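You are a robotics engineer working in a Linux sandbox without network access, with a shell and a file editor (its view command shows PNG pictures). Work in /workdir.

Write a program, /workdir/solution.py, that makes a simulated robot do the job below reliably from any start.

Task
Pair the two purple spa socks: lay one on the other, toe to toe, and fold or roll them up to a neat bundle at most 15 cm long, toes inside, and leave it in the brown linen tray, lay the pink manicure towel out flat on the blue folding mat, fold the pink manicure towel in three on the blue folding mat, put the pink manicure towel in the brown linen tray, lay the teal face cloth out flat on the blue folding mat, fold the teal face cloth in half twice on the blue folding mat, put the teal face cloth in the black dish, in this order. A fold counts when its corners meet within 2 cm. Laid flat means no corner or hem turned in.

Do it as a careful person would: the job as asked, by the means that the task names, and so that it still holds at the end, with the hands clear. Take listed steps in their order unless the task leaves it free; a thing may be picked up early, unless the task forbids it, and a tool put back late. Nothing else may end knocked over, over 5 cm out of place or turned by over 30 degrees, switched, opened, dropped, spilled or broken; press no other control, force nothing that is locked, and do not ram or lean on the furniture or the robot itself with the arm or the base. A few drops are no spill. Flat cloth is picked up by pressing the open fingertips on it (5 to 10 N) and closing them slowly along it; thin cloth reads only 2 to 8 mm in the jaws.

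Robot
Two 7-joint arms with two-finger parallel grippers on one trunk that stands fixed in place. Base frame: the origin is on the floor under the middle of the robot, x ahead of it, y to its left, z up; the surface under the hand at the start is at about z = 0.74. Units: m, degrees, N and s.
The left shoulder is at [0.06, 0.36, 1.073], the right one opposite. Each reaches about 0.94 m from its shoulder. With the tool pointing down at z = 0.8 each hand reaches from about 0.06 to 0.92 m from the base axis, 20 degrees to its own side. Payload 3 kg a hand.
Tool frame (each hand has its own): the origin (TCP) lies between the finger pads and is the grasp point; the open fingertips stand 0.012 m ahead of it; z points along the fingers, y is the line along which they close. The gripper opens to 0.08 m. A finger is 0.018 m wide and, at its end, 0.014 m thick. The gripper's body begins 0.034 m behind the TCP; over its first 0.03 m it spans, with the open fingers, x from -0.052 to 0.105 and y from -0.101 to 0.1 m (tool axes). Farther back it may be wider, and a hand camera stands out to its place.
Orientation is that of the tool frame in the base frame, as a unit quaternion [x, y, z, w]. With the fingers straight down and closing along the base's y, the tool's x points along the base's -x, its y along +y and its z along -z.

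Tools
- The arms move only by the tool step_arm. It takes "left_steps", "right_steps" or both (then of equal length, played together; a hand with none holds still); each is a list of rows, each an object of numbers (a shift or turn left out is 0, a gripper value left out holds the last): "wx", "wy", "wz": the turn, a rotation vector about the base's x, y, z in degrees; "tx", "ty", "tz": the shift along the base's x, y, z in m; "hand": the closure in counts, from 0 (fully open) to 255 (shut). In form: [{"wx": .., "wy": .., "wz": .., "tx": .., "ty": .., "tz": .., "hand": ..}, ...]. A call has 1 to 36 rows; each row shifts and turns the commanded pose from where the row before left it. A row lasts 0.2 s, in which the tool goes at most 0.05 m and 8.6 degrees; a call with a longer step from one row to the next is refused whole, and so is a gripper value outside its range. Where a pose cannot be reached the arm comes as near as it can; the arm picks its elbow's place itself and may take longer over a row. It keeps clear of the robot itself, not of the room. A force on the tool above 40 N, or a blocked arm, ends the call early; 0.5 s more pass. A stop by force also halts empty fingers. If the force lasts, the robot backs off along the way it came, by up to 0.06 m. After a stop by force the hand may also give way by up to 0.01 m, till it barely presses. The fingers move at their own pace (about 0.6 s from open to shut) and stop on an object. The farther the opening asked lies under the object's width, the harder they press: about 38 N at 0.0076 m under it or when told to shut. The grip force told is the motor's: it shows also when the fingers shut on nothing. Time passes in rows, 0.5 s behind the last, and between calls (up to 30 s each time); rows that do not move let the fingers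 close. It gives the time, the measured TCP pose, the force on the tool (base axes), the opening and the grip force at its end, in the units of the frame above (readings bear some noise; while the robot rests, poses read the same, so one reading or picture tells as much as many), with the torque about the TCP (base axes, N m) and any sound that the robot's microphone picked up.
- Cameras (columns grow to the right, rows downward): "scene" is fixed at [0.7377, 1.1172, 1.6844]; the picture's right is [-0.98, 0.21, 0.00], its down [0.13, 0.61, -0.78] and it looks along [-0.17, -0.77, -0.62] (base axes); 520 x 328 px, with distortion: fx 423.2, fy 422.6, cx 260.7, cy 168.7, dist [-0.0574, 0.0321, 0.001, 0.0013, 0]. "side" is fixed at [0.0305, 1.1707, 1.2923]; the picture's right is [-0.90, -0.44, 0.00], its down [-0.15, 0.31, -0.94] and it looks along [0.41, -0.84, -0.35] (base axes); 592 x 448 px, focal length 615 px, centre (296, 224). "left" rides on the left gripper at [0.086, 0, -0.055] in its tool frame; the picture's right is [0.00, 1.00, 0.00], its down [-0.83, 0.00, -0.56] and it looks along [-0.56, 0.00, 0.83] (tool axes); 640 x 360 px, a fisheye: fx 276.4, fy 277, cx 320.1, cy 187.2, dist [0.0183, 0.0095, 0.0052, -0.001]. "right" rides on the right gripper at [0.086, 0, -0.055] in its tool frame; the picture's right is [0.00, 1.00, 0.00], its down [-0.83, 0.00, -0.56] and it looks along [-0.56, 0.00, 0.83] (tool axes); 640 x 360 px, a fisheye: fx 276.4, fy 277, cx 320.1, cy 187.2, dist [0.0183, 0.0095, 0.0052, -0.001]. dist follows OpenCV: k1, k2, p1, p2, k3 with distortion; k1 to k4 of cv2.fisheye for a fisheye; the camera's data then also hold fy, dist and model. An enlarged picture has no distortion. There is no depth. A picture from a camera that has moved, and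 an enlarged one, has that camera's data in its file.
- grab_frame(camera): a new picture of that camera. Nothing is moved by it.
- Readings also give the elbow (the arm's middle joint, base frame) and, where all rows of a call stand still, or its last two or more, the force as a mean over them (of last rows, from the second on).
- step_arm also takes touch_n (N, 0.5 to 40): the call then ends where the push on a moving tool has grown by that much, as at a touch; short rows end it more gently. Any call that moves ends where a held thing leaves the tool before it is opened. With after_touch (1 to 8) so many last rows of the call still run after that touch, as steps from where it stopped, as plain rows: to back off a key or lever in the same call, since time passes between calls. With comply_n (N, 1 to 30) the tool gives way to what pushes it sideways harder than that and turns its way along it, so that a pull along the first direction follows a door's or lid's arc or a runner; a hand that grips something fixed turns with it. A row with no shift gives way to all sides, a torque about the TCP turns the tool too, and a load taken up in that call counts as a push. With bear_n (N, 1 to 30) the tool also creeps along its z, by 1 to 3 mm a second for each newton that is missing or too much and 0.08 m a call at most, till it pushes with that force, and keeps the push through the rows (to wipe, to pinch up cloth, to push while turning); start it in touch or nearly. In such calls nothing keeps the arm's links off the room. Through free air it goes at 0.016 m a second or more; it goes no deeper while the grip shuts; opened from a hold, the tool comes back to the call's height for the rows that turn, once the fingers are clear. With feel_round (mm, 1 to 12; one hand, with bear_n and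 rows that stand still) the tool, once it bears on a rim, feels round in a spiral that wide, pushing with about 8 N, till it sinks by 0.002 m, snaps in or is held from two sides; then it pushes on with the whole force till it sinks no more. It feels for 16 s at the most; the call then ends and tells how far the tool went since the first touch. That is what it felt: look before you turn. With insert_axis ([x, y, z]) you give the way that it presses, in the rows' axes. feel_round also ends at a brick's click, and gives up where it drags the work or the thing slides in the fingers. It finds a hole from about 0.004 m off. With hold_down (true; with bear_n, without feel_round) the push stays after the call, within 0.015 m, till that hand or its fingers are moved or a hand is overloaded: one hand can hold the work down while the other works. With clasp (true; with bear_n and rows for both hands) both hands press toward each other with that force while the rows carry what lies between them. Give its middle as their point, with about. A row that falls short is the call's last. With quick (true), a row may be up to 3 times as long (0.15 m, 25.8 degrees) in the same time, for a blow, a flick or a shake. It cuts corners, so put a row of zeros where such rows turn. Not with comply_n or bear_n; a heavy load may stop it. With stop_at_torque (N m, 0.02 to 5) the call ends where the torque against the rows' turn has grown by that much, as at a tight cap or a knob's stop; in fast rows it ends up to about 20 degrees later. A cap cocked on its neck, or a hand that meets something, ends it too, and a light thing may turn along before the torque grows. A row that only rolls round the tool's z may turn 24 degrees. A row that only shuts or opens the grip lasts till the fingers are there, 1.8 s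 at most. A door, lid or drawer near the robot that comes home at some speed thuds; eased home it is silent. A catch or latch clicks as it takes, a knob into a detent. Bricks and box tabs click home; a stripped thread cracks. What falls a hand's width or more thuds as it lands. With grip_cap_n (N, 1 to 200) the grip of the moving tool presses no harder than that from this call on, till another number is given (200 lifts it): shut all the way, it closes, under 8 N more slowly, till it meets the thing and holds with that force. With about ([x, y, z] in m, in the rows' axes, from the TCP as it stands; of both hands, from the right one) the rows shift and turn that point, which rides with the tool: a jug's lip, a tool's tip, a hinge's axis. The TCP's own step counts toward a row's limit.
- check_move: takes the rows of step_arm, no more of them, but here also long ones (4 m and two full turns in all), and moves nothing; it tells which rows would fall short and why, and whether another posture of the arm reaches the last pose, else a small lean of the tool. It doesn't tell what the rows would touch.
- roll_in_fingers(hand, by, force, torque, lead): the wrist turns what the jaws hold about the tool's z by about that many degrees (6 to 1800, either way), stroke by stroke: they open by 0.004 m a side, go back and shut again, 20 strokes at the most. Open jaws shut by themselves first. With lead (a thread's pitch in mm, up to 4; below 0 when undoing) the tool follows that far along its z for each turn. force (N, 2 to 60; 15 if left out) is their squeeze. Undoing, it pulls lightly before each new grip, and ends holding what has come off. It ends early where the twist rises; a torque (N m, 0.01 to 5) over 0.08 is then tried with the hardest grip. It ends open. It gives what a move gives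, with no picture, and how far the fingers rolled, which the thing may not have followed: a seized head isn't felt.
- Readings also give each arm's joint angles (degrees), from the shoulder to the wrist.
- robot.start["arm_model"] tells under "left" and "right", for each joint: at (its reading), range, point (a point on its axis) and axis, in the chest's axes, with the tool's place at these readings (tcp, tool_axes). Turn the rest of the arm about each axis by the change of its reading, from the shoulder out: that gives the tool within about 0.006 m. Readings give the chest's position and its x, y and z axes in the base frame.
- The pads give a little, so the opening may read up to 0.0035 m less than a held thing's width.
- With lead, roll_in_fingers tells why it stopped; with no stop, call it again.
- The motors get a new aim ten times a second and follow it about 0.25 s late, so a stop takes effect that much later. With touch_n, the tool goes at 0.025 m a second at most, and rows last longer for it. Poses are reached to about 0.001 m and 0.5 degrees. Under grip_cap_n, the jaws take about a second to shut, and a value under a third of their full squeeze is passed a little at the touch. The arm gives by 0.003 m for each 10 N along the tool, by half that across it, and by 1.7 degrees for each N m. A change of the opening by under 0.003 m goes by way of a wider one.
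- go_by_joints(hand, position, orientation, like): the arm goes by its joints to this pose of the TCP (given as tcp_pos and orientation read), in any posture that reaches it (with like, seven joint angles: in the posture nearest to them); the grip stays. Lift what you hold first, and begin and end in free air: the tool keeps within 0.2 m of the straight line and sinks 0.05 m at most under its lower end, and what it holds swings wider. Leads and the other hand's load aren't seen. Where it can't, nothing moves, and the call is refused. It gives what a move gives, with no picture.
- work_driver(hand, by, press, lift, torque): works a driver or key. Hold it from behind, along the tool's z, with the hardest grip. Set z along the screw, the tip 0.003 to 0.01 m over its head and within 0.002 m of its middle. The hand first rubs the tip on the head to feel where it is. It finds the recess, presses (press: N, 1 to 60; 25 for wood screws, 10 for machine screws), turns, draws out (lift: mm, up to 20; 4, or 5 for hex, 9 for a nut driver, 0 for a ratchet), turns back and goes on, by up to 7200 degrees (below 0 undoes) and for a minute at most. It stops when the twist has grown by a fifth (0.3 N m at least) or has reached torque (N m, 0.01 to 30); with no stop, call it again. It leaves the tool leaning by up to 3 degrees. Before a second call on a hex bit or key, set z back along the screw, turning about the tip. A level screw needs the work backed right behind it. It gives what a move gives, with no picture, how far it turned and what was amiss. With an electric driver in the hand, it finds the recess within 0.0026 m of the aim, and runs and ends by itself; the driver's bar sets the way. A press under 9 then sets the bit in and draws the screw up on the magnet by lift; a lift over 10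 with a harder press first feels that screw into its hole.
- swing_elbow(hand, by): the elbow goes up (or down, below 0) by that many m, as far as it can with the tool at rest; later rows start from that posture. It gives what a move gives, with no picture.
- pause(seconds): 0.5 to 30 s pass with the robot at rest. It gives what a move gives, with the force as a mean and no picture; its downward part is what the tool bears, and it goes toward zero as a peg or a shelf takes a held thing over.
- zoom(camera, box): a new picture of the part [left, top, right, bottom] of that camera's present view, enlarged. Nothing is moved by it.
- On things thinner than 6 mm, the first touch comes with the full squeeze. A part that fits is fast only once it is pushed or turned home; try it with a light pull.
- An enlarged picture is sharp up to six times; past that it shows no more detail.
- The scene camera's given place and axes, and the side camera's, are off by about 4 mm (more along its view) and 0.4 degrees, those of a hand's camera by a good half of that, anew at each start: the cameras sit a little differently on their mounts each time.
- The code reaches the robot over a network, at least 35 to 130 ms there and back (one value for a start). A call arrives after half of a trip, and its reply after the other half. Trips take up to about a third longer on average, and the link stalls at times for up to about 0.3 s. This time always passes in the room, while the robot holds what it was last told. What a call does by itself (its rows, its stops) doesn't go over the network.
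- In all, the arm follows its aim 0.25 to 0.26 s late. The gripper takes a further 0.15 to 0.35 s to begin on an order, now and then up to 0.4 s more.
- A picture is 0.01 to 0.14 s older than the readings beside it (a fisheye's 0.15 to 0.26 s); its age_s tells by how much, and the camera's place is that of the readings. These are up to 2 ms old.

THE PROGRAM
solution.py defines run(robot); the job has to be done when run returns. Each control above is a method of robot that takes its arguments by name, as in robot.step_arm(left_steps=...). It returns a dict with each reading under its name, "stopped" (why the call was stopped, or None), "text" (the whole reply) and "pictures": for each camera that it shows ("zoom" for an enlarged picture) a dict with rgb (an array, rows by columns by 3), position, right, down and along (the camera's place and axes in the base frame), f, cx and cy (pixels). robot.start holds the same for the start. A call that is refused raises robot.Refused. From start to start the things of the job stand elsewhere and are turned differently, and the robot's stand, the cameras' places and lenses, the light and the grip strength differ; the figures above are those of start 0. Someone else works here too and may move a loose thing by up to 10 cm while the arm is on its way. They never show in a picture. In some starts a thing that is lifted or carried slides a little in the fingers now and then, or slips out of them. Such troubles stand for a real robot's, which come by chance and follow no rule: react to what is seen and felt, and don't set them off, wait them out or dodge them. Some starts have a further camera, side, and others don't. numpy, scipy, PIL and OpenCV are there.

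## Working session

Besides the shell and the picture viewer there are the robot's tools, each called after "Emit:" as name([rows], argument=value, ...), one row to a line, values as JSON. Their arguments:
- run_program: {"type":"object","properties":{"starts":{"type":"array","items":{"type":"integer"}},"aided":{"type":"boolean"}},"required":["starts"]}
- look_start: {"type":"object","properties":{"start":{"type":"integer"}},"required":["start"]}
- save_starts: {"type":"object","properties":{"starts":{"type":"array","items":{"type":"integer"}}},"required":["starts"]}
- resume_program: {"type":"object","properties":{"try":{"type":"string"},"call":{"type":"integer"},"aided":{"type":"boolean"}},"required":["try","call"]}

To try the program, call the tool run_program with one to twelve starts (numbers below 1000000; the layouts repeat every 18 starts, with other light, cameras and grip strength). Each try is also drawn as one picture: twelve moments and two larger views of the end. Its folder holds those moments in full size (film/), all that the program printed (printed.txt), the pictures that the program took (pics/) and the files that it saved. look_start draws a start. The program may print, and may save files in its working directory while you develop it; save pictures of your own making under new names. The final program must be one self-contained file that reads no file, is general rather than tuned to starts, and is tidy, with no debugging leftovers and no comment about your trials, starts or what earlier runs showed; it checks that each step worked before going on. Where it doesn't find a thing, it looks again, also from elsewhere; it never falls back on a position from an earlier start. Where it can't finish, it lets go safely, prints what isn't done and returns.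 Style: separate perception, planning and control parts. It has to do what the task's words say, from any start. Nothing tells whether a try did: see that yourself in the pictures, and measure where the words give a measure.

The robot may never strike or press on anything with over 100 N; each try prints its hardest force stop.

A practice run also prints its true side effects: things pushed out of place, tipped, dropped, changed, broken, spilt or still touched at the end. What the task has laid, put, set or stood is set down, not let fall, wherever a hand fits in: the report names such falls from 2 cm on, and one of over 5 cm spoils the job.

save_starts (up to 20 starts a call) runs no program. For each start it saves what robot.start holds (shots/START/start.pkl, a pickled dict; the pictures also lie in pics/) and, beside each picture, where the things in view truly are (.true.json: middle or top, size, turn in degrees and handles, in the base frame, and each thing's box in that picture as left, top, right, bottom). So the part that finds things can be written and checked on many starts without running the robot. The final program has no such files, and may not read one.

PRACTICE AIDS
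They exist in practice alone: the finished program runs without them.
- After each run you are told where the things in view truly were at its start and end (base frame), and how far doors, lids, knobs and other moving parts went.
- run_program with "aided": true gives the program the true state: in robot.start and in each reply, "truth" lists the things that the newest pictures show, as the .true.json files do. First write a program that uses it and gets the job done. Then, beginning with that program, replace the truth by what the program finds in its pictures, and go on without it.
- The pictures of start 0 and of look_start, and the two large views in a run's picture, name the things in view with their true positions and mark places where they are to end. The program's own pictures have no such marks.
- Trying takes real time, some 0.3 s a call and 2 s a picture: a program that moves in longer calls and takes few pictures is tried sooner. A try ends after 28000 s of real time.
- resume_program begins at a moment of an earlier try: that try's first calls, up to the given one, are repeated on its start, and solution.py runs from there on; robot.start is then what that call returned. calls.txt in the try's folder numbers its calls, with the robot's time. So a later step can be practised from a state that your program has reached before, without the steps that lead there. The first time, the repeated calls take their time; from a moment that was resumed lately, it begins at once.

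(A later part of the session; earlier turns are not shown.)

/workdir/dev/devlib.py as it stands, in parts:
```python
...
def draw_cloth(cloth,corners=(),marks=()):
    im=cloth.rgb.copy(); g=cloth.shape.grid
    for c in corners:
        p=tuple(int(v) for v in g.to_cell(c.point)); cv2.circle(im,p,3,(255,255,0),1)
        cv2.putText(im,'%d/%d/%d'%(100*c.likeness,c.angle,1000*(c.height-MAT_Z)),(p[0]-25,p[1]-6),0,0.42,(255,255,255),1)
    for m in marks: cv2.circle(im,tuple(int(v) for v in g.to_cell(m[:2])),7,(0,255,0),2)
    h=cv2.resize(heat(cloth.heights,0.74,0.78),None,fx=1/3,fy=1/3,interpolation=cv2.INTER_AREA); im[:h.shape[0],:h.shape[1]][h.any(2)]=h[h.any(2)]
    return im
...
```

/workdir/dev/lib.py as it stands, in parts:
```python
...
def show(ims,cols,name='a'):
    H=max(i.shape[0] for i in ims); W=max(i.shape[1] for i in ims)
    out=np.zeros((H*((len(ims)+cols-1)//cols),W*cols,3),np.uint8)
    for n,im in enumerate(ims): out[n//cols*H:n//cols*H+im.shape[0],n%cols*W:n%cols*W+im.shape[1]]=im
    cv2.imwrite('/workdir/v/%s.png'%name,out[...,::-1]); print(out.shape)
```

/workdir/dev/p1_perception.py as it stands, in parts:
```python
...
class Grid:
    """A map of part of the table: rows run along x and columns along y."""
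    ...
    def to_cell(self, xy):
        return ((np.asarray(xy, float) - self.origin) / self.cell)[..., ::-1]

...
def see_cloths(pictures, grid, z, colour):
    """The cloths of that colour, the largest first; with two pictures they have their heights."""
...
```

```bash
cd /workdir && cat runs/011_start9/log.txt | cut -c1-230 | head -80; cat shots/0/pics/000_scene.true.json | python3 -c "
import json,sys
d=json.load(sys.stdin)
for t in d['things']: print(json.dumps(t))
print([k for k in d])"; cat dev/mock.py dev/rows.py dev/lib.py
```

```text
[0|0s] {'dishyaw': 14.0, 'trayyaw': -90.0, 'k': 3, 'w': 0.06, 'fw': 0.055, 'two': False, 'cw': 0.06, 'by': array([1., 0.]), 'lift': 0, 'to': 0}
[4|19s] shape [0.165 0.173 0.113 0.211] stray 0.0264 area 0.39 [0.76  0.788 0.811]
[4|19s] pic 1 one
[14|67s] pinch {'left': (0.7578, 0.0085, 19.3, 5.8)}
[22|130s] unfurled 0.0067 -88.38772359905016 61.133342377236275
[31|169s] shape [0.246 0.156 0.159 0.385] stray 0.0405 area 0.69 [0.754 0.77  0.772]
[31|169s] pic 2 two27
[46|230s] pinch {'left': (0.7602, 0.0063, 14.5, 8.8), 'right': (0.7605, 0.0061, 15.7, 6.7)}
[51|290s] taut True False 0.184
[56|331s] laid ('press',) -152 -90 [-1. -0.] [(0.0052, 4.1), (0.005, 0.2)]
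[68|379s] shape [0.234 0.248 0.26  0.258] stray 0.0132 area 0.99 [0.747 0.761 0.767]
[68|379s] pic 3 stroke
[77|411s] stroked [[-1.2, -0.1, 3.2], [-2.3, 0.1, 1.9]]
[86|439s] shape [0.257 0.245 0.248 0.266] stray 0.0078 area 1.03 [0.746 0.756 0.763]
[86|439s] pic 4 two85
[96|465s] pinch {'left': (0.7587, 0.0086, 20.3, 6.7), 'right': (0.7597, 0.0052, 15.8, 7.8)}
[100|482s] stopped: stopped in row 4 (right hand): the force on the tool changed by as much as was asked; the commanded pose now lies on the row's lin
[100|482s] taut True True 0.239
[104|510s] laid ('air', 0.035, 0) -88 -90 [1. 0.] [(0.0085, 1.2), (0.0046, 0.1)]
[114|547s] shape [0.259 0.258 0.257 0.258] stray 0.0036 area 1.06 [0.745 0.748 0.753]
[114|547s] pic 5 two106
[126|590s] pinch {'left': (0.7611, 0.0083, 4.2, 6.6), 'right': (0.7605, 0.0047, 16.5, 8.5)}
[129|621s] stopped: stopped in row 5 (left hand): the force on the tool changed by as much as was asked; the commanded pose now lies on the row's line
[129|621s] taut True True 0.238
[134|664s] laid ('air', 0.028, 18) 0 -90 [-1. -0.] [(0.0043, -0.6), (0.0044, 0.5)]
[144|700s] shape [0.254 0.255 0.259 0.258] stray 0.0041 area 1.05 [0.745 0.748 0.753]
[144|700s] pic 6 two88
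[155|741s] pinch {'left': (0.7586, 0.0116, 24.6, 5.7), 'right': (0.7584, 0.0088, 23.5, 4.8)}
[157|759s] taut True False 0.234
[162|786s] laid ('press',) -91 -90 [1. 0.] [(0.0117, 1.2), (0.0092, 0.0)]
[172|810s] shape [0.249 0.24  0.256 0.245] stray 0.0109 area 0.99 [0.746 0.761 0.765]
[172|810s] pic 7 stroke
[183|832s] stroked [[3.4, 0.2, 3.2], [3.1, -0.6, 3.9]]
[191|856s] shape [0.258 0.255 0.258 0.259] stray 0.0023 area 1.06 [0.744 0.746 0.748]
[191|856s] pic 8 flat
[191|856s] flat [ 0.515  0.103  0.257  0.102  0.255 -0.153  0.513 -0.156]
[203|900s] pinch {'left': (0.7609, 0.0047, 19.2, 3.6), 'right': (0.7607, 0.0042, 25.3, 8.1)}
[205|919s] folded [(0.0046, 3.3), (0.0042, 4.1)]
[219|984s] pic 9 fold
[219|984s] fold [ 0.52  -0.03   0.251 -0.029  0.255 -0.162  0.512 -0.161] [0.131 0.27  0.133 0.257] 0.0029 [0.749 0.751 0.76  0.763]
[229|1035s] pinch {'right': (0.7614, 0.0084, 24.5, 6.6)}
[232|1057s] folded [(0.0081, 2.7)]
[240|1105s] pic 10 fold
[240|1105s] fold [ 0.383 -0.028  0.25  -0.028  0.237 -0.161  0.388 -0.162] [0.135 0.132 0.134 0.151] 0.0045 [0.759 0.766 0.775 0.804]
[250|1162s] pinch {'right': (0.7671, 0.0107, 23.9, 7.5)}
[256|1225s] pic 11 carried
[256|1231s] carried 0.0102
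[260|1263s] down 0.2
[269|1302s] pic 12 stowed
[269|1302s] stowed [ 0.762 -0.32   0.638 -0.365  0.667 -0.492  0.808 -0.445] [0.133 0.132 0.13  0.149] 0.0098 [0.762 0.768 0.782 0.789]
[269|1305s] pic 13 stowed_s
[269|1305s] SOCKS {'how': 'slide', 'h1': 0, 'o1': 0, 'h': 0, 'over': 0}
[285|1383s] pic 14 step1
[285|1383s] step1 1.956856074700119
[300|1463s] pic 15 pair
[300|1463s] pair 1.6361912861673666
{"name": "brown linen tray", "top": [0.469, -0.494, 0.744], "size": [0.274, 0.304], "yaw": 6.0}
{"name": "purple spa sock", "centre": [0.521, 0.444, 0.743], "corners": [[0.362, 0.427, 0.746], [0.708, 0.47, 0.743], [0.67, 0.528, 0.747], [0.347, 0.481, 0.745]], "top_z": 0.752, "box": [222, 255, 355, 314]}
{"name": "purple spa sock", "centre": [0.52, 0.319, 0.743], "corners": [[0.36, 0.31, 0.745], [0.707, 0.335, 0.743], [0.673, 0.395, 0.747], [0.348, 0.365, 0.745]], "top_z": 0.752, "box": [216, 224, 340, 273]}
{"name": "pink manicure towel", "centre": [0.761, 0.143, 0.763], "corners": [[0.702, 0.048, 0.75], [0.88, 0.208, 0.752], [0.844, 0.254, 0.743], [0.69, 0.196, 0.746]], "top_z": 0.807, "box": [152, 187, 216, 246]}
{"name": "blue folding mat", "top": [0.48, -0.03, 0.743], "size": [0.48, 0.34], "yaw": -90.0}
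{"name": "teal face cloth", "centre": [0.805, -0.108, 0.759], "corners": [[0.799, -0.193, 0.744], [0.894, -0.038, 0.764], [0.861, -0.001, 0.756], [0.718, -0.184, 0.753]], "top_z": 0.792, "box": [146, 147, 198, 191]}
{"name": "black dish", "top": [0.798, -0.37, 0.744], "size": [0.184, 0.184], "yaw": 60.0}
{"name": "brown linen tray", "centre": [0.469, -0.494, 0.755], "size": [0.29, 0.32, 0.03], "yaw": 6.0, "tilt": 0, "foot_top_z": [0.74, 0.77], "box": [205, 82, 287, 129]}
{"name": "black dish", "centre": [0.798, -0.37, 0.752], "size": [0.2, 0.2, 0.025], "yaw": 60.0, "tilt": 0, "foot_top_z": [0.74, 0.765], "box": [139, 110, 202, 147]}
['time_s', 'things']
"""Dry run of solution.py with a kinematic stand-in; looks replay stored pictures."""
import sys,os,pickle,glob,numpy as np,shutil
from scipy.spatial.transform import Rotation as R
class Fake:
    class Refused(Exception): pass
    def __init__(s,n):
        s.start=pickle.load(open('/workdir/shots/%d/start.pkl'%(n%18),'rb')); s.s={k:v for k,v in s.start.items() if k!='pictures'}; s.calls=0
    def step_arm(s,**k):
        s.calls+=1
        for h in ('left','right'):
            rows=k.get(h+'_steps') or []; assert len(rows)<=36
            for r in rows:
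                t=np.array([r.get(a,0) for a in ('tx','ty','tz')]); w=np.array([r.get(a,0) for a in ('wx','wy','wz')])
                assert np.linalg.norm(t)<=0.0501 and np.linalg.norm(w)<=8.6,(t,w)
                s.s[h+'_tcp_pos']=list(s.s[h+'_tcp_pos']+t); s.s[h+'_orientation']=list((R.from_rotvec(w,degrees=True)*R.from_quat(s.s[h+'_orientation'])).as_quat())
                if 'hand' in r: s.s[h+'_opening']=max(0.004,0.08*(1-r['hand']/255))
            if rows: s.s[h+'_wrist_force']=[0,0,k.get('bear_n',0)]; s.s[h+'_grip_force']=30; n=len(rows)
        s.s['clock']+=n*0.2+0.5
        return dict(s.s,stopped=None,text='',pictures={})
    def check_move(s,**k):
        assert all(len(v)<=36 for v in k.values()),[len(v) for v in k.values()]
        return {'text':'every row is in reach'}
    def grab_frame(s,camera): return {'pictures':{camera:s.start['pictures'][camera]}}
    def zoom(s,camera,box): return {'pictures':{'zoom':s.start['pictures'][camera]}}
n=int(sys.argv[1]); d='/tmp/mock_start%d'%n; shutil.rmtree(d,ignore_errors=True); os.makedirs(d); os.chdir(d)
sys.path.insert(0,'/workdir'); import solution as S
Q={}
for a in sys.argv[2:]:
    for f in sorted(glob.glob('/workdir/runs/%s/d*.pkl'%a)):
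        c=f.rsplit('_',1)[1][:-4]
        if c in S.COLOURS: Q.setdefault(c,[]).append(f)
def look(self,colour,middle,half,stereo=True,z=0.747):
    self.travel({'left':S.view_poses('left',middle,0.4)[0]})
    f=Q[colour].pop(0) if len(Q[colour])>1 else Q[colour][0]
    p,m,h,z=pickle.load(open(f,'rb')); return S.see_cloths(p,S.Grid(m,np.array(h),0.001),z,colour)
S.Arms.look=look
r=Fake(n); S.run(r); print(open('log.txt').read()); print('calls',r.calls)
import sys,glob,cv2,numpy as np,os,re
# usage: rows.py size runglob tagregex [maxcols]
size=int(sys.argv[1]); rows=[]; mc=int(sys.argv[4]) if len(sys.argv)>4 else 1900//size
for d in sorted(sum((glob.glob('/workdir/runs/'+g) for g in sys.argv[2].split(',')),[]),key=lambda d:(d.split('_')[0],int(re.findall(r'start(\d+)',d)[0]))):
    ims=[]
    for f in sorted(glob.glob(d+'/m*.png')):
        if not re.search(sys.argv[3],os.path.basename(f)): continue
        im=cv2.imread(f); k=min(size/im.shape[1],size*0.76/im.shape[0]); im=cv2.resize(im,None,fx=k,fy=k,interpolation=cv2.INTER_AREA)
        o=np.zeros((int(size*0.76)+1,size,3),np.uint8); o[:im.shape[0],:im.shape[1]]=im
        lab=re.findall(r'start(\d+)',d)[0]+' '+os.path.basename(f)[1:-4].lstrip('0')
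        cv2.putText(o,lab,(3,o.shape[0]-5),0,0.42,(0,0,0),3); cv2.putText(o,lab,(3,o.shape[0]-5),0,0.42,(0,255,255),1); ims.append(o)
    if ims: rows.append(ims)
out=[]; cur=[]
for ims in rows:
    if cur and len(cur)+len(ims)>mc: out.append(cur); cur=[]
    cur+=ims
    while len(cur)>mc: out.append(cur[:mc]); cur=cur[mc:]
out.append(cur); n=max(map(len,out))
a=np.vstack([np.hstack(r+[r[0]*0]*(n-len(r))) for r in out]); cv2.imwrite('/workdir/v/a.png',a); print(a.shape)
import os
exec(''.join(open('/workdir/dev/'+f).read() for f in ['p0_head.py','devlib.py','p1_perception.py','p2_planning.py','p3_control.py']+(['p4_job.py'] if os.path.exists('/workdir/dev/p4_job.py') else [])))
import glob
def note(*a): print(*a)
def show(ims,cols,name='a'):
    H=max(i.shape[0] for i in ims); W=max(i.shape[1] for i in ims)
    out=np.zeros((H*((len(ims)+cols-1)//cols),W*cols,3),np.uint8)
    for n,im in enumerate(ims): out[n//cols*H:n//cols*H+im.shape[0],n%cols*W:n%cols*W+im.shape[1]]=im
    cv2.imwrite('/workdir/v/%s.png'%name,out[...,::-1]); print(out.shape)
```

```bash
cd /workdir && sed -n 1,60p dev/e7.py | cut -c1-260; ls runs; ls runs/009_start0 | head -50
```

```text
X,Y=np.array([1.,0]),np.array([0.,1])
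def take(arms,grips,poses,tag=None,force=7.0):
    hands=list(poses)
    if not arms.travel({h:p.raised(0.06) for h,p in poses.items()},opening={h:g.opening for h,g in grips.items()},settle=2 if tag else 0): return False
    if tag: dump('hover_'+tag,arms.wide_picture(hands[0]))
    if not arms.move(poses): return False
    if arms.pinch(hands,force): return True
    let_go(arms,hands); return False
def let_go(arms,hands,w=0.035):
    arms.set_opening(hands,w,2); arms.lift(hands,0.06)
def smooth_off(arms,hands,way,w=0.04):
    arms.press(hands,3.0); arms.set_opening(hands,w,4,shift=way*(w/2-0.004),bear_n=3.0); arms.lift(hands,0.06)
def survey(arms):
    pics=[]
    for x in (0.45,0.75):
        arms.travel({h:view_poses(h,np.array([x,0.3*SIDE[h]]),0.48)[1] for h in HANDS},opening={h:0.08 for h in HANDS},settle=3)
        pics+=[arms.wide_picture(h) for h in HANDS]
    dump('survey',pics)
# ---------------- socks
def lay_sock(arms,sock,toe_grip,foot,way,drag,surface,V):
    g=Grip(sock.toe-sock.foot*0.04,sock.foot,TABLE_Z+0.003,0.036); hand='left'
    turn=turn_between(sock.foot,foot)
    yaw=yaw_for_closing(hand,g.outward,-50-turn/2); P=g.pose(hand,yaw)
    if not take(arms,{hand:g},{hand:P},'sock'): return False
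    hang=(g.point-sock.cuff)@unit(g.point-sock.shape.middle)
    path=[Pose(p,yaw+turn) for p in trail(toe_grip,way,hang,surface,drag)]
    up=P.towards(path[0],0.5).moved_to(g.point+unit(sock.shape.middle-g.point)*0.12,0.98)
    arms.move({hand:[up,within_reach(hand,path[0])]},settle=2)
    spy('scene',at(path[0].position,0.95),0.26,'hang')
    arms.move({hand:[within_reach(hand,p) for p in path[1:]]},speed=0.15)
    note('held',arms.opening(hand))
    smooth_off(arms,[hand],foot,0.04); return True
def fold1(arms,hand,g,target,out2,top,V):
    yaw=yaw_for_closing(hand,g.outward); P=g.pose(hand,yaw)
    if not take(arms,{hand:g},{hand:P},'fold'): return False
    now=arms.pose(hand)
    E=Pose(at(target,top+FINGERTIP+0.004),yaw+turn_between(g.outward,-out2),0,-P.roll)
    arms.move({hand:fold_arc(now,E)},speed=0.12); note('folded',arms.opening(hand),arms.push(hand))
    spy('scene',E.position,0.13,'foldend')
    let_go(arms,[hand],0.03); return True
def socks(arms,mat,tray,V):
    L=arms.look('purple',mat+[0.04,0.42],(0.22,0.2),False,0.742); S=sorted([fit_sock(c.shape) for c in L],key=lambda s:s.heel[1])
    s=S[0]; way=-Y; turn=turn_between(s.toe-s.foot*0.04-s.shape.middle,way); foot=direction(heading(s.foot)+turn)
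    lay_sock(arms,s,mat+[-0.04,-0.14],foot,way,0.04,MAT_Z,V)
    c=arms.look('purple',mat,(0.16,0.25),False)[0]; keep('one',c.rgb); b=fit_sock(c.shape)
    if b.toe[1]>b.cuff[1]: b=b.turned_round(); note('toe confusion')
    note('base',b.toe,b.heel,b.cuff,c.shape.area)
    s=fit_sock(arms.look('purple',S[1].shape.centre,(0.22,0.14),False,0.742)[0].shape)
    gp=b.heel+b.foot*(dist(s.toe,s.heel)-0.04-0.012)
    lay_sock(arms,s,gp,b.foot,unit(gp-b.shape.middle),V['drag'],MAT_Z+0.002,V)
    c=arms.look('purple',mat,(0.16,0.25),True)[0]; keep('pair',draw_cloth(c)); p=fit_sock(c.shape); note('pair',c.shape.area,p and (p.toe,p.heel,p.cuff))
    if p is None: p=b
    if p.toe[1]>p.cuff[1]: p=p.turned_round()
    g=Grip(p.toe-p.foot*V['toe'][0],p.foot,MAT_Z+0.007,V['toe'][1],V['toe'][2])
    if not fold1(arms,'right',g,p.heel+p.leg*(dist(g.point,p.heel)-0.005),p.leg,MAT_Z+0.008,V): return
    c=arms.look('purple',c.shape.centre+[0,0.05],(0.14,0.18),True)[0]; keep('half',draw_cloth(c))
    run=(c.shape.outline-p.heel)@p.leg; lo,hi=run.min(),run.max(); note('half',lo,hi)
    g=Grip(p.heel+p.leg*(hi-V['cuff'][0]),p.leg,MAT_Z+0.007,V['cuff'][1],V['cuff'][2]); g=replace(g,height=max(g.height,c.height_near(g.point)))
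    tg=p.heel+p.leg*(lo+0.015+V['cuff'][0])
    if not fold1(arms,'right',g,tg,-p.leg,max(c.height_near(tg),MAT_Z+0.012)+0.004,V): return
002_start0
003_start0
003_start1
003_start4
003_start5
004_start0
004_start1
004_start10
004_start12
004_start13
004_start17
004_start2
004_start3
004_start5
004_start6
004_start7
004_start9
005_start0
005_start1
005_start10
005_start12
005_start16
005_start17
005_start2
005_start3
005_start5
005_start6
005_start7
005_start9
006_start3
007_start3
008_start0
008_start1
008_start2
008_start3
008_start4
008_start5
009_start0
009_start1
009_start10
009_start11
009_start2
009_start3
009_start4
009_start5
009_start6
009_start7
009_start8
009_start9
010_start0
010_start1
010_start10
010_start11
010_start2
010_start3
010_start4
010_start5
010_start6
010_start7
010_start8
010_start9
011_start0
011_start1
011_start12
011_start13
011_start16
011_start17
011_start2
011_start3
011_start4
011_start7
011_start8
011_start9
calls.txt
d001_survey.pkl
d002_purple.pkl
d003_hover_sock.pkl
d004_purple.pkl
d005_purple.pkl
d006_hover_sock.pkl
d007_purple.pkl
d008_hover_fold.pkl
d009_purple.pkl
d010_hover_fold.pkl
d011_purple.pkl
d012_hover_carry.pkl
d013_overtray.pkl
d014_purple.pkl
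film
film.png
log.txt
m001_hang.png
m002_one.png
m003_hang.png
m004_pair.png
m005_foldend.png
m006_half.png
m007_foldend.png
m008_bundle.png
m009_bundle_s.png
m010_carried.png
m011_tray.png
pics
printed.txt
solution.py
```

View /workdir/start0/pics/000_scene.png

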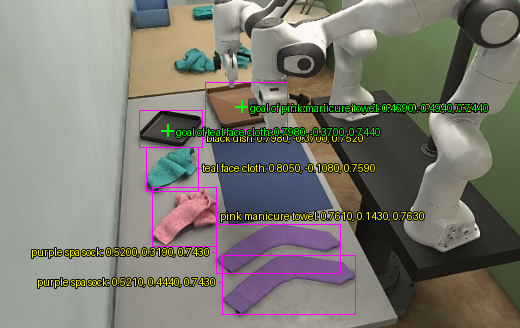

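```bash
cd /workdir/runs && grep -h "stopped:" */log.txt | sed -E 's/^\[[^]]*\] //; s/row [0-9]+/row N/; s/[0-9.]+ N/X N/' | cut -c1-120 | sort | uniq -c | sort -rn | head -20; grep -l -i -E "slip|left the|slid" */calls.txt */printed.txt */log.txt | head; head -30 011_start9/calls.txt | cut -c1-200; cat 011_start9/printed.txt | head
```

```text
     15 stopped: stopped in row N (left hand): the force on the tool passed its limit at X N (the readings are from after the st
      8 stopped: stopped in row N (left hand): the held thing left the tool; the commanded pose is now the measured one
      8 stopped: stopped in row N (left hand): the force on the tool changed by as much as was asked; the commanded pose now lie
      7 stopped: stopped in row N (right hand): the force on the tool changed by as much as was asked; the commanded pose now li
      6 stopped: stopped in row N (right hand): the held thing left the tool; the commanded pose is now the measured one
      5 stopped: stopped in row N (left hand): the arm was blocked (forearm on the other arm); the commanded pose is now the mea
      4 stopped: stopped in row N (right hand): the force on the tool passed its limit at X N (the readings are from after the s
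      2 stopped: stopped in row N (right hand): the arm was blocked (upper arm on the other arm); the commanded pose is now the 
      2 stopped: stopped in row N (left hand): the force on the tool passed its limit at X N (the readings are from after the 
      1 stopped: stopped in row N (left hand): the arm was blocked (arm near the other arm); the commanded pose is now the measu
004_start12/log.txt
004_start6/log.txt
005_start12/log.txt
005_start2/log.txt
005_start6/log.txt
005_start7/log.txt
006_start3/log.txt
009_start10/log.txt
009_start6/log.txt
009_start8/log.txt
1 2.4 s step_arm
2 2.5 s zoom
3 4.2 s step_arm
4 4.3 s zoom
5 8.8 s step_arm
6 9.9 s step_arm
7 11.7 s step_arm
8 14.3 s step_arm
9 18.7 s step_arm
10 21.6 s step_arm
11 23.1 s step_arm
12 24.1 s step_arm
13 25.2 s step_arm
14 29.6 s step_arm
15 29.6 s zoom
16 31.4 s step_arm
17 31.4 s zoom
18 32.2 s check_move
19 36.9 s step_arm
20 38.0 s step_arm
21 39.8 s step_arm
22 41.3 s step_arm
23 42.9 s step_arm
24 44.8 s step_arm
25 45.8 s step_arm
26 48.4 s step_arm
27 51.2 s step_arm
28 51.3 s check_move
29 53.0 s step_arm
30 55.9 s step_arm
```

```bash
cd /workdir/runs && grep -E "laid|unfurled|folded|carried" 011*/log.txt 010*/log.txt | grep -E "\(0\.000[0-9]|\(-?0\.0,|unfurled -?0\.000|folded -?0\.000|carried -?0\.000|unfurled -?0\.0 " | cut -c1-170; echo; grep -E "joints|lag" 011*/log.txt | cut -c1-260 | head -40
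```

```text
011_start13/log.txt:[20|108s] unfurled 0.0001 98.2643131271833 -81.11999918365956
010_start4/log.txt:[125|494s] unfurled 0.0002 -27.0428827158252 -167.2999585459726

011_start0/log.txt:[127|762s] lag {'left': array([-0.214,  0.057, -0.23 ]), 'right': array([-0.064,  0.267, -0.26 ])} {'left': (array([  0.54,   0.07,   1.09,   0.  , -22.  ,   0.  ]), 0.595), 'right': (array([ 0.4 , -0.46,  1.08, 30.  ,  0.  ,  0.  ]), 0.342)
011_start0/log.txt:[132|773s] lag {'right': array([-0.004, -0.003, -0.05 ])} {'right': (array([ 0.34, -0.19,  0.87, 90.81,  0.57, -0.09]), 0.239)}
011_start0/log.txt:[134|777s] by joints right [-122.8, 72.5, 125.0, 145.9, -51.4, 93.2, -0.2]
011_start12/log.txt:[139|832s] lag {'left': array([-0.   , -0.   , -0.025]), 'right': array([-0.049, -0.02 , -0.048])} {'left': (array([  0.31,   0.1 ,   0.85, -90.17,   1.62,   0.33]), 0.275), 'right': (array([ 0.36, -0.24,  0.84, 89.68,  1.46,  0.  ]), 0.237
011_start12/log.txt:[141|839s] lag {'left': array([-0.085, -0.365, -0.235]), 'right': array([-0.177, -0.077, -0.3  ])} {'left': (array([  0.4 ,   0.46,   1.08, -30.  ,   0.  ,   0.  ]), 0.342), 'right': (array([  0.49,  -0.18,   1.09,   0.  , -22.  ,   0.  ]),
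011_start12/log.txt:[146|853s] lag {'right': array([-0.051, -0.021, -0.079])} {'right': (array([ 0.36, -0.24,  0.87, 89.68,  1.46,  0.  ]), 0.237)}
011_start12/log.txt:[149|860s] by joints right [-16.4, -35.5, 0.0, 151.1, 0.0, 64.1, -46.5]
011_start12/log.txt:[237|1353s] lag {'right': array([-0.048,  0.014, -0.05 ])} {'right': (array([ 0.37, -0.45,  0.84, 90.16,  0.16, -0.  ]), 0.237)}
011_start12/log.txt:[240|1361s] lag {'left': array([-0.001,  0.   ,  0.001]), 'right': array([-0.161,  0.099, -0.236])} {'left': (array([  0.4 ,   0.46,   1.08, -30.  ,   0.  ,   0.  ]), 0.342), 'right': (array([  0.48,  -0.54,   1.03,   0.  , -22.  ,   0.  ])
011_start12/log.txt:[242|1365s] lag {'right': array([-0.048,  0.014, -0.08 ])} {'right': (array([ 0.37, -0.45,  0.87, 90.16,  0.16, -0.  ]), 0.236)}
011_start12/log.txt:[243|1373s] by joints right [126.4, -9.0, -155.3, 171.4, -49.4, 6.9, -68.9]
011_start12/log.txt:[245|1382s] lag {'right': array([-0.043,  0.011, -0.09 ])} {'right': (array([ 0.36, -0.44,  0.87, 89.25,  0.62,  4.22]), 0.236)}
011_start12/log.txt:[246|1394s] by joints right [122.9, -9.5, -149.3, 170.4, -44.2, 11.6, -71.3]
011_start13/log.txt:[236|1103s] lag {'left': array([-0.001,  0.019, -0.054]), 'right': array([-0.   ,  0.006, -0.052])} {'left': (array([   0.61,   -0.21,    0.84, -176.51,   15.18,    6.82]), 0.729), 'right': (array([ 0.39, -0.23,  0.84,  3.33, 22.03, -0.3 ])
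011_start13/log.txt:[262|1241s] lag {'left': array([ 0.026,  0.003, -0.056]), 'right': array([ 0.021,  0.002, -0.054])} {'left': (array([  0.35,  -0.11,   0.86, -89.95,  13.89,  -0.41]), 0.42), 'right': (array([ 0.35, -0.2 ,  0.85, 89.95, 14.05,  0.41]), 0.228
011_start17/log.txt:[77|464s] lag {'left': array([ 0.021, -0.025, -0.067]), 'right': array([-0.029,  0.016, -0.083])} {'left': (array([   0.49,    0.02,    0.94, -113.45,   19.6 ,    0.  ]), 0.453), 'right': (array([ 0.41, -0.17,  0.94, 66.55, 19.6 ,  0.  ]), 
011_start17/log.txt:[85|516s] lag {'left': array([-0.028, -0.005, -0.04 ]), 'right': array([-0.121,  0.009, -0.063])} {'left': (array([  0.6 ,   0.03,   0.98, -90.  ,  19.6 ,   0.  ]), 0.525), 'right': (array([ 0.6 , -0.19,  0.98, 90.  , 19.6 ,  0.  ]), 0.476)
011_start17/log.txt:[87|530s] lag {'left': array([ 0.196, -0.003,  0.147]), 'right': array([0.114, 0.008, 0.134])} {'left': (array([  0.37,   0.03,   0.78, -90.  ,  19.6 , -18.  ]), 0.384), 'right': (array([ 0.37, -0.19,  0.78, 90.  , 19.6 , 18.  ]), 0.316)}
011_start17/log.txt:[92|543s] lag {'left': array([-0.001, -0.   ,  0.   ]), 'right': array([-0.002, -0.   , -0.019])} {'left': (array([  0.52,   0.03,   0.98, -98.92,  19.42,   0.21]), 0.461), 'right': (array([ 0.44, -0.18,  0.97, 69.97, 19.82, -0.81]), 0.293)
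011_start17/log.txt:[94|546s] lag {'left': array([ 0.119, -0.389, -0.088]), 'right': array([-0.053, -0.014, -0.138])} {'left': (array([  0.4 ,   0.46,   1.08, -30.  ,   0.  ,   0.  ]), 0.342), 'right': (array([  0.49,  -0.18,   1.09,   0.  , -22.  ,   0.  ]), 
011_start17/log.txt:[102|557s] by joints right [-122.5, 72.8, 125.1, 145.9, -51.7, 93.6, 0.0]
011_start17/log.txt:[218|1128s] lag {'left': array([-0.001,  0.   , -0.013]), 'right': array([-0.002, -0.002, -0.001])} {'left': (array([  0.29,   0.01,   0.82, -91.95,   0.73,   0.26]), 0.329), 'right': (array([ 0.32, -0.16,  0.82, 87.89,  1.05, -0.06]), 0.23
011_start17/log.txt:[340|1654s] lag {'left': array([-0.   ,  0.021, -0.054]), 'right': array([-0.001,  0.005, -0.051])} {'left': (array([   0.58,   -0.23,    0.84, -179.46,   17.87,    4.67]), 0.73), 'right': (array([ 0.36, -0.23,  0.84,  0.82, 21.79, -0.04]),
011_start2/log.txt:[78|583s] lag {'left': array([ 0.008, -0.001,  0.002]), 'right': array([-0.002, -0.001, -0.   ])} {'left': (array([  0.52,   0.18,   0.83, -95.24,   1.92,   0.  ]), 0.405), 'right': (array([ 0.5 , -0.05,  0.83, 84.76,  1.92,  0.  ]), 0.448)}
011_start2/log.txt:[128|765s] lag {'left': array([ 0.003, -0.001,  0.051]), 'right': array([ 0.001, -0.001,  0.031])} {'left': (array([  0.48,   0.19,   0.77, -90.84,   0.31,   0.  ]), 0.38), 'right': (array([ 0.48, -0.04,  0.77, 89.16,  0.31,  0.  ]), 0.447)}
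011_start3/log.txt:[126|737s] lag {'left': array([0.002, 0.009, 0.   ]), 'right': array([-0.   , -0.001,  0.002])} {'left': (array([ 0.32, -0.3 ,  0.98,  0.  , 22.  ,  0.  ]), 0.609), 'right': (array([  0.54,  -0.3 ,   0.98, 180.  ,  22.  ,   0.  ]), 0.497)}
011_start3/log.txt:[290|1547s] lag {'left': array([-0.009, -0.009,  0.074]), 'right': array([ 0.003, -0.044,  0.06 ])} {'left': (array([  0.63,   0.39,   0.82, -58.85,   0.  ,  -3.  ]), 0.491), 'right': (array([ 0.32,  0.37,  0.82, 66.58, 15.  , -3.  ]), 0.636
011_start4/log.txt:[154|1087s] lag {'left': array([-0.208, -0.   ,  0.155]), 'right': array([-0.211,  0.   ,  0.16 ])} {'left': (array([  0.5 ,   0.15,   0.79, -90.  ,   3.2 ,   0.  ]), 0.401), 'right': (array([ 0.5 , -0.21,  0.79, 90.  ,  3.2 ,  0.  ]), 0.379
011_start4/log.txt:[272|1843s] lag {'left': array([-0.153,  0.046, -0.222]), 'right': array([-0.044,  0.291, -0.251])} {'left': (array([  0.49,   0.07,   1.09,   0.  , -22.  ,   0.  ]), 0.554), 'right': (array([ 0.4 , -0.46,  1.08, 30.  ,  0.  ,  0.  ]), 0.342
011_start4/log.txt:[277|1854s] lag {'right': array([-0.004, -0.002, -0.039])} {'right': (array([ 0.36, -0.17,  0.87, 89.91, 22.19,  0.02]), 0.235)}
011_start4/log.txt:[280|1858s] by joints right [38.8, -53.0, -46.6, 148.4, -36.4, 77.0, -14.2]
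011_start4/log.txt:[384|2365s] lag {'left': array([-0.001, -0.004, -0.034]), 'right': array([-0.001, -0.004, -0.038])} {'left': (array([ 0.31,  0.05,  0.85,  0.05, 22.01, -0.24]), 0.276), 'right': (array([  0.54,   0.05,   0.85, 180.22,  22.26,   0.07]), 0.611
011_start7/log.txt:[243|1278s] lag {'left': array([-0.002,  0.014, -0.052]), 'right': array([-0.001,  0.005, -0.051])} {'left': (array([   0.63,   -0.13,    0.84, -179.9 ,   22.37,    0.1 ]), 0.727), 'right': (array([ 0.4 , -0.13,  0.84, -0.34, 22.01, -0.05]),
```

```bash
cd /workdir && python3 -c "
import pickle,numpy as np,json
s=pickle.load(open('shots/0/start.pkl','rb'))
print([k for k in s])
m=s['arm_model']
print(json.dumps(m['right'],default=lambda a:np.round(a,3).tolist()))
for n in range(18):
    s=pickle.load(open('shots/%d/start.pkl'%n,'rb')); print(n,s['left_tcp_pos'],s['left_joint angles'],s['right_tcp_pos'],s['right_joint angles'],list(s['pictures']),s['chest position'])
"; cat dev/r8.py; grep -h "check " runs/011*/log.txt | cut -c1-330 | head -24
```

```text
['stopped', 'text', 'clock', 'left_tcp_pos', 'left_orientation', 'left_wrist_force', 'left_wrist_torque', 'left_opening', 'left_grip_force', 'left_joint angles', 'left_elbow', 'right_tcp_pos', 'right_orientation', 'right_wrist_force', 'right_wrist_torque', 'right_opening', 'right_grip_force', 'right_joint angles', 'right_elbow', 'chest position', 'chest axes', 'pictures', 'arm_model']
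{"at": [5.56, -1.47, 4.41, 132.34, 0.15, 49.12, 9.89], "range": [[-164.0, 164.0], [-99.0, 99.0], [-164.0, 164.0], [6.0, 174.0], [-164.0, 164.0], [-33.0, 179.0], [-209.0, 119.0]], "point": [[0.06, -0.36, 0.0], [0.06, -0.36, 0.0], [0.052, -0.3608, 0.3159], [0.1332, -0.3465, 0.318], [0.4724, -0.2873, 0.1291], [0.4724, -0.2873, 0.1291], [0.5591, -0.2722, 0.022]], "axis": [[0.0, 0.0, 1.0], [-0.0969, 0.9953, 0.0], [-0.0255, -0.0025, 0.9997], [-0.1731, 0.9849, -0.002], [0.7449, 0.1296, -0.6545], [-0.1714, 0.9852, 0.0], [-0.0001, 0.0, -1.0]], "slides": [false, false, false, false, false, false, false], "tcp": [0.5591, -0.2722, -0.078], "tool_axes": [[-1.0, 0.0004, 0.0001], [0.0004, 1.0, 0.0], [-0.0001, 0.0, -1.0]]}
0 [0.519, 0.1846, 1.0701] [15.7, -9.5, 5.1, 129.5, 1.0, 59.9, 20.1] [0.5592, -0.2726, 0.9951] [5.6, -1.5, 4.4, 132.3, 0.1, 49.1, 9.9] ['scene', 'right', 'left', 'side'] [-0.0001, -0.0, 1.0729]
1 [0.5341, 0.2851, 1.0452] [5.2, -9.8, 3.6, 133.8, 0.7, 56.0, 8.4] [0.6156, -0.2858, 1.0382] [5.4, 4.0, 2.3, 118.6, -0.2, 57.4, 7.8] ['scene', 'right', 'left', 'side'] [-0.0002, 0.0001, 1.0728]
2 [0.5495, 0.323, 1.0279] [1.5, -6.8, 2.8, 133.1, 0.4, 53.6, 4.0] [0.4896, -0.1539, 1.0378] [19.9, -9.9, 5.6, 135.0, 1.2, 54.8, 24.7] ['scene', 'right', 'left', 'side'] [0.0003, -0.0001, 1.0731]
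3 [0.5027, 0.1563, 1.0796] [18.4, -10.6, 6.0, 129.3, 1.3, 61.3, 23.7] [0.4929, -0.3735, 0.9882] [-2.5, -12.9, 0.8, 146.4, 0.2, 46.5, -2.0] ['scene', 'right', 'left', 'side'] [-0.0003, -0.0, 1.0728]
4 [0.5333, 0.227, 1.0889] [9.1, -10.4, 6.3, 127.6, 1.3, 62.7, 14.6] [0.4863, -0.2389, 1.0861] [6.9, -18.9, 8.3, 136.4, 3.0, 62.4, 13.4] ['scene', 'right', 'left', 'side'] [0.0, 0.0, 1.0731]
5 [0.6137, 0.2937, 1.0129] [4.9, 5.2, 2.0, 121.0, -0.2, 53.8, 7.0] [0.4589, -0.2464, 1.0599] [8.1, -22.6, 7.4, 143.8, 3.3, 58.7, 13.2] ['scene', 'right', 'left', 'side'] [-0.0001, 0.0003, 1.0731]
6 [0.5007, 0.2083, 1.0659] [11.2, -13.7, 7.4, 134.5, 2.0, 59.1, 17.4] [0.5563, -0.1941, 1.0195] [12.9, -0.8, 5.6, 127.5, 0.1, 53.3, 18.5] ['scene', 'right', 'left', 'side'] [0.0001, 0.0, 1.0731]
7 [0.5101, 0.2581, 1.0179] [6.7, -10.9, 5.9, 139.3, 1.4, 51.6, 11.6] [0.6141, -0.2696, 1.0461] [4.9, 3.7, 4.4, 117.7, -0.3, 58.6, 9.5] ['scene', 'right', 'left', 'side'] [0.0001, 0.0, 1.0729]
8 [0.4704, 0.2409, 1.0638] [7.3, -20.6, 8.5, 141.3, 3.5, 59.1, 13.4] [0.5324, -0.1818, 1.0342] [15.5, -4.8, 5.1, 130.0, 0.5, 54.8, 20.3] ['scene', 'right', 'left', 'side'] [-0.0001, 0.0, 1.0731]
9 [0.5008, 0.2001, 1.0604] [13.9, -12.8, 5.8, 134.5, 1.5, 58.3, 18.7] [0.4887, -0.1885, 1.073] [12.5, -14.9, 8.8, 134.5, 2.6, 60.2, 19.8] ['scene', 'right', 'left', 'side'] [0.0001, -0.0001, 1.0728]
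10 [0.5205, 0.2541, 1.0327] [7.0, -10.3, 5.8, 136.2, 1.3, 54.0, 11.9] [0.5138, -0.2087, 1.0916] [10.9, -12.8, 7.2, 129.7, 1.8, 63.0, 17.1] ['scene', 'right', 'left', 'side'] [-0.0001, 0.0001, 1.0729]
11 [0.5016, 0.2364, 1.0608] [6.9, -14.7, 8.4, 136.2, 2.5, 58.3, 13.7] [0.4902, -0.1953, 1.0028] [15.3, -9.8, 5.6, 140.6, 1.3, 49.2, 20.0] ['scene', 'right', 'left', 'side'] [0.0001, -0.0001, 1.0733]
12 [0.4965, 0.2004, 1.0499] [13.7, -12.8, 6.2, 136.1, 1.6, 56.7, 18.8] [0.5299, -0.3545, 1.0079] [1.4, -8.6, -0.7, 138.5, -0.1, 50.1, 0.8] ['scene', 'right', 'left', 'side'] [0.0, 0.0, 1.0729]
13 [0.6507, 0.2171, 0.9937] [8.4, 14.7, 5.5, 111.1, -1.7, 54.3, 14.7] [0.5186, -0.2643, 1.0015] [6.6, -8.3, 5.2, 139.1, 1.0, 49.1, 11.1] ['scene', 'right', 'left', 'side'] [0.0001, 0.0002, 1.073]
14 [0.6051, 0.2172, 1.0138] [10.1, 6.1, 4.6, 119.7, -0.6, 54.2, 15.1] [0.5028, -0.2743, 1.0766] [5.8, -16.8, 4.9, 136.0, 1.6, 60.7, 9.7] ['scene', 'right', 'left', 'side'] [-0.0, 0.0001, 1.073]
15 [0.6002, 0.1448, 0.9938] [16.9, 10.5, 4.9, 117.0, -1.1, 52.6, 22.5] [0.5053, -0.3087, 1.065] [1.6, -16.6, 4.7, 137.6, 1.6, 59.0, 5.4] ['scene', 'right', 'left', 'side'] [-0.0, -0.0001, 1.0731]
16 [0.6472, 0.1718, 1.0692] [13.7, 12.0, 4.4, 103.3, -1.0, 64.8, 18.4] [0.5775, -0.3494, 1.0896] [1.1, -5.9, 0.1, 122.6, 0.0, 63.2, 1.2] ['scene', 'right', 'left', 'side'] [0.0, 0.0001, 1.0731]
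17 [0.5654, 0.1931, 1.0636] [13.2, -2.2, 5.0, 122.3, 0.2, 59.9, 18.1] [0.4945, -0.2785, 0.991] [5.3, -11.7, 5.3, 144.6, 1.5, 47.1, 9.5] ['scene', 'right', 'left', 'side'] [0.0001, 0.0, 1.0731]
def run(robot):
    arms,mat,tray,dish,V=setup(robot); s=startno()
    try:
        if s<4:
            V.update(h=(0.15,0.21)[s%2],over=(0,0.015)[s//2],cw=(0.05,0.06)[s//2],style=('plain','sweep')[s%2]); note(V)
            socks(arms,mat,tray,V)
        else:
            k=(s-4)//2; linen=(TOWEL,FACE_CLOTH)[s%2]
            V.update(w=(0.05,0.06,0.06,0.05)[k],press=k%2==0,fw=(0.05,0.06,0.05,0.06)[k],style=('plain','plain','sweep','sweep')[k],two=k!=1,cw=(0.06,0.075)[k%2],scoop=(6,3)[k//2]); note(V)
            cl,o=flatten(arms,linen,mat,V,6)
            if cl is None: return
            cl,o=fold_linen(arms,linen,mat,cl,o,V)
            stow(arms,linen,cl,o,*((tray+[0,0.06],V['trayyaw']) if linen is TOWEL else (dish,V['dishyaw'])),V)
    except Exception: note(traceback.format_exc())
[130|771s] check right hand would fall short: row 1, 2, 3, 4 (row 1: the arm would meet the robot's body; short by 0.089 m and 8.0 degrees; another posture of the arm reaches the last pose)
[247|1239s] check left hand would fall short: row 8 (row 8: the arm would meet the other arm; short by 0.04 m and 0.0 degrees; another posture of the arm reaches the last pose)
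[100|618s] check left hand would fall short: row 8 (row 8: the arm would meet the other arm; short by 0.103 m and 0.0 degrees; another posture of the arm reaches the last pose)
[105|637s] check right hand would fall short: row 5 (row 5: the arm would meet the robot's body; short by 0.047 m and 0.0 degrees; another posture of the arm reaches the last pose)
[110|661s] check left hand would fall short: row 7, 8 (row 7: the arm would meet the other arm; short by 0.004 m and 0.0 degrees; another posture of the arm reaches the last pose)
[144|848s] check right hand would fall short: row 1, 2, 3, 4 (row 1: joint 4 at its end (1 is at the shoulder); short by 0.099 m and 2.0 degrees; another posture of the arm reaches the last pose)
[240|1362s] check right hand would fall short: row 1, 2, 3 (row 1: the arm would meet the robot's body; short by 0.109 m and 4.0 degrees; another posture of the arm reaches the last pose)
[243|1374s] check right hand would fall short: row 1, 2, 3 (row 1: the arm would meet the robot's body; short by 0.111 m and 3.0 degrees; another posture of the arm reaches the last pose)
[256|1437s] check right hand would fall short: row 8 (row 8: the arm would meet the other arm; short by 0.057 m and 3.0 degrees; another posture of the arm reaches the last pose)
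[208|917s] check left hand would fall short: row 7 (row 7: the arm would meet the other arm; short by 0.059 m and 10.0 degrees; another posture of the arm reaches the last pose)
[208|920s] check left hand would fall short: row 7 (row 7: the arm would meet the other arm; short by 0.012 m and 2.0 degrees; no clear posture reaches the last pose from here; it does with the tool turned by [-3.0, -
[208|926s] check left hand would fall short: row 1 (row 1: the arm would meet the other arm; short by 0.088 m and 21.0 degrees; another posture of the arm reaches the last pose)
[52|409s] check left hand would fall short: row 4 (row 4: the arm is stretched; short by 0.027 m and 6.0 degrees; another posture of the arm reaches the last pose)
[97|552s] check right hand would fall short: row 1, 2, 3 (row 1: joint 5, 6 at its end (1 is at the shoulder); short by 0.088 m and 13.0 degrees; another posture of the arm reaches the last pose)
[126|666s] check right hand would fall short: row 3, 4, 5 (row 3: the arm would meet the robot's body; short by 0.022 m and 0.0 degrees; another posture of the arm reaches the last pose)
[150|901s] check left hand would fall short: row 5 (row 5: the arm would meet the other arm; short by 0.049 m and 1.0 degrees; another posture of the arm reaches the last pose)
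[50|311s] check right hand would fall short: row 2, 3 (row 2: joint 2, 4 at its end (1 is at the shoulder); short by 0.014 m and 1.0 degrees; another posture of the arm reaches the last pose)
[120|692s] check right hand would fall short: row 3, 4 (row 3: joint 4 at its end (1 is at the shoulder); short by 0.02 m and 5.0 degrees; another posture of the arm reaches the last pose)
[178|988s] check right hand would fall short: row 3, 4 (row 3: joint 2, 4 at its end (1 is at the shoulder); short by 0.02 m and 4.0 degrees; another posture of the arm reaches the last pose)
[222|1541s] check left hand would fall short: row 5 (row 5: the arm would meet the other arm; short by 0.054 m and 0.0 degrees; no clear posture reaches the last pose from here)
[222|1543s] check right hand would fall short: row 9 (row 9: joint 1 at its end (1 is at the shoulder); short by 0.091 m and 0.0 degrees; no clear posture reaches the last pose from here; it does with the tool turned b
[275|1850s] check right hand would fall short: row 1, 2, 3, 4 (row 1: the arm would meet the robot's body; short by 0.089 m and 10.0 degrees; another posture of the arm reaches the last pose)
[317|2033s] check right hand would fall short: row 3, 4, 5, 6 (row 3: joint 1 at its end (1 is at the shoulder); short by 0.108 m and 9.0 degrees; another posture of the arm reaches the last pose)
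[252|1313s] check left hand would fall short: row 4 (row 4: the arm would meet the other arm; short by 0.03 m and 20.0 degrees; another posture of the arm reaches the last pose)
```

```bash
cd /workdir/dev && cat > t5.py <<'E'
from lib import *
ims=[]
for d in sorted(glob.glob('/workdir/runs/01[01]_start*')):
    fs=sorted(glob.glob(d+'/d*_purple.pkl'))
    if not glob.glob(d+'/m*_bundle.png'): continue
    row=[]
    for f in fs[-2:]:
        p,m,h,z=pickle.load(open(f,'rb')); c=see_cloths(p,Grid(m,np.array(h),0.001),z,'purple')[0]
        o=c.shape.outline[::3]; fe=np.linalg.norm(o[:,None]-o[None],axis=2).max()
        im=draw_cloth(c); k=c.shape.grid.to_cell(c.shape.centre).astype(int); 
        im=cv2.getRectSubPix(im,(200,260),(float(k[0]),float(k[1]))); cv2.putText(im,'%s %.0f %.0f %.0f'%(d[-9:].split('t')[-1],1e3*c.shape.length,1e3*c.shape.width,1e3*fe),(2,255),0,0.5,(255,255,0),1); ims.append(im)
    print(d[-11:],round(c.shape.length,3),round(c.shape.width,3),round(fe,3),np.nanpercentile(c.heights,[10,50,95]).round(3))
show(ims,8)
E
python3 t5.py
```

```text
/010_start0 0.137 0.135 0.163 [0.765 0.777 0.809]
/010_start2 0.183 0.156 0.211 [0.743 0.76  0.778]
/010_start3 0.158 0.114 0.165 [0.757 0.783 0.798]
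/011_start0 0.123 0.117 0.149 [0.757 0.793 0.81 ]
/011_start1 0.147 0.1 0.168 [0.745 0.777 0.786]
011_start12 0.126 0.117 0.148 [0.749 0.785 0.805]
011_start13 0.133 0.13 0.157 [0.749 0.778 0.794]
011_start16 0.115 0.102 0.132 [0.754 0.776 0.792]
011_start17 0.119 0.106 0.136 [0.748 0.772 0.785]
/011_start2 0.169 0.106 0.184 [0.75  0.771 0.781]
/011_start3 0.128 0.094 0.144 [0.755 0.774 0.792]
/011_start4 0.125 0.098 0.139 [0.748 0.778 0.796]
/011_start8 0.127 0.087 0.142 [0.745 0.774 0.792]
(1040, 1600, 3)
```

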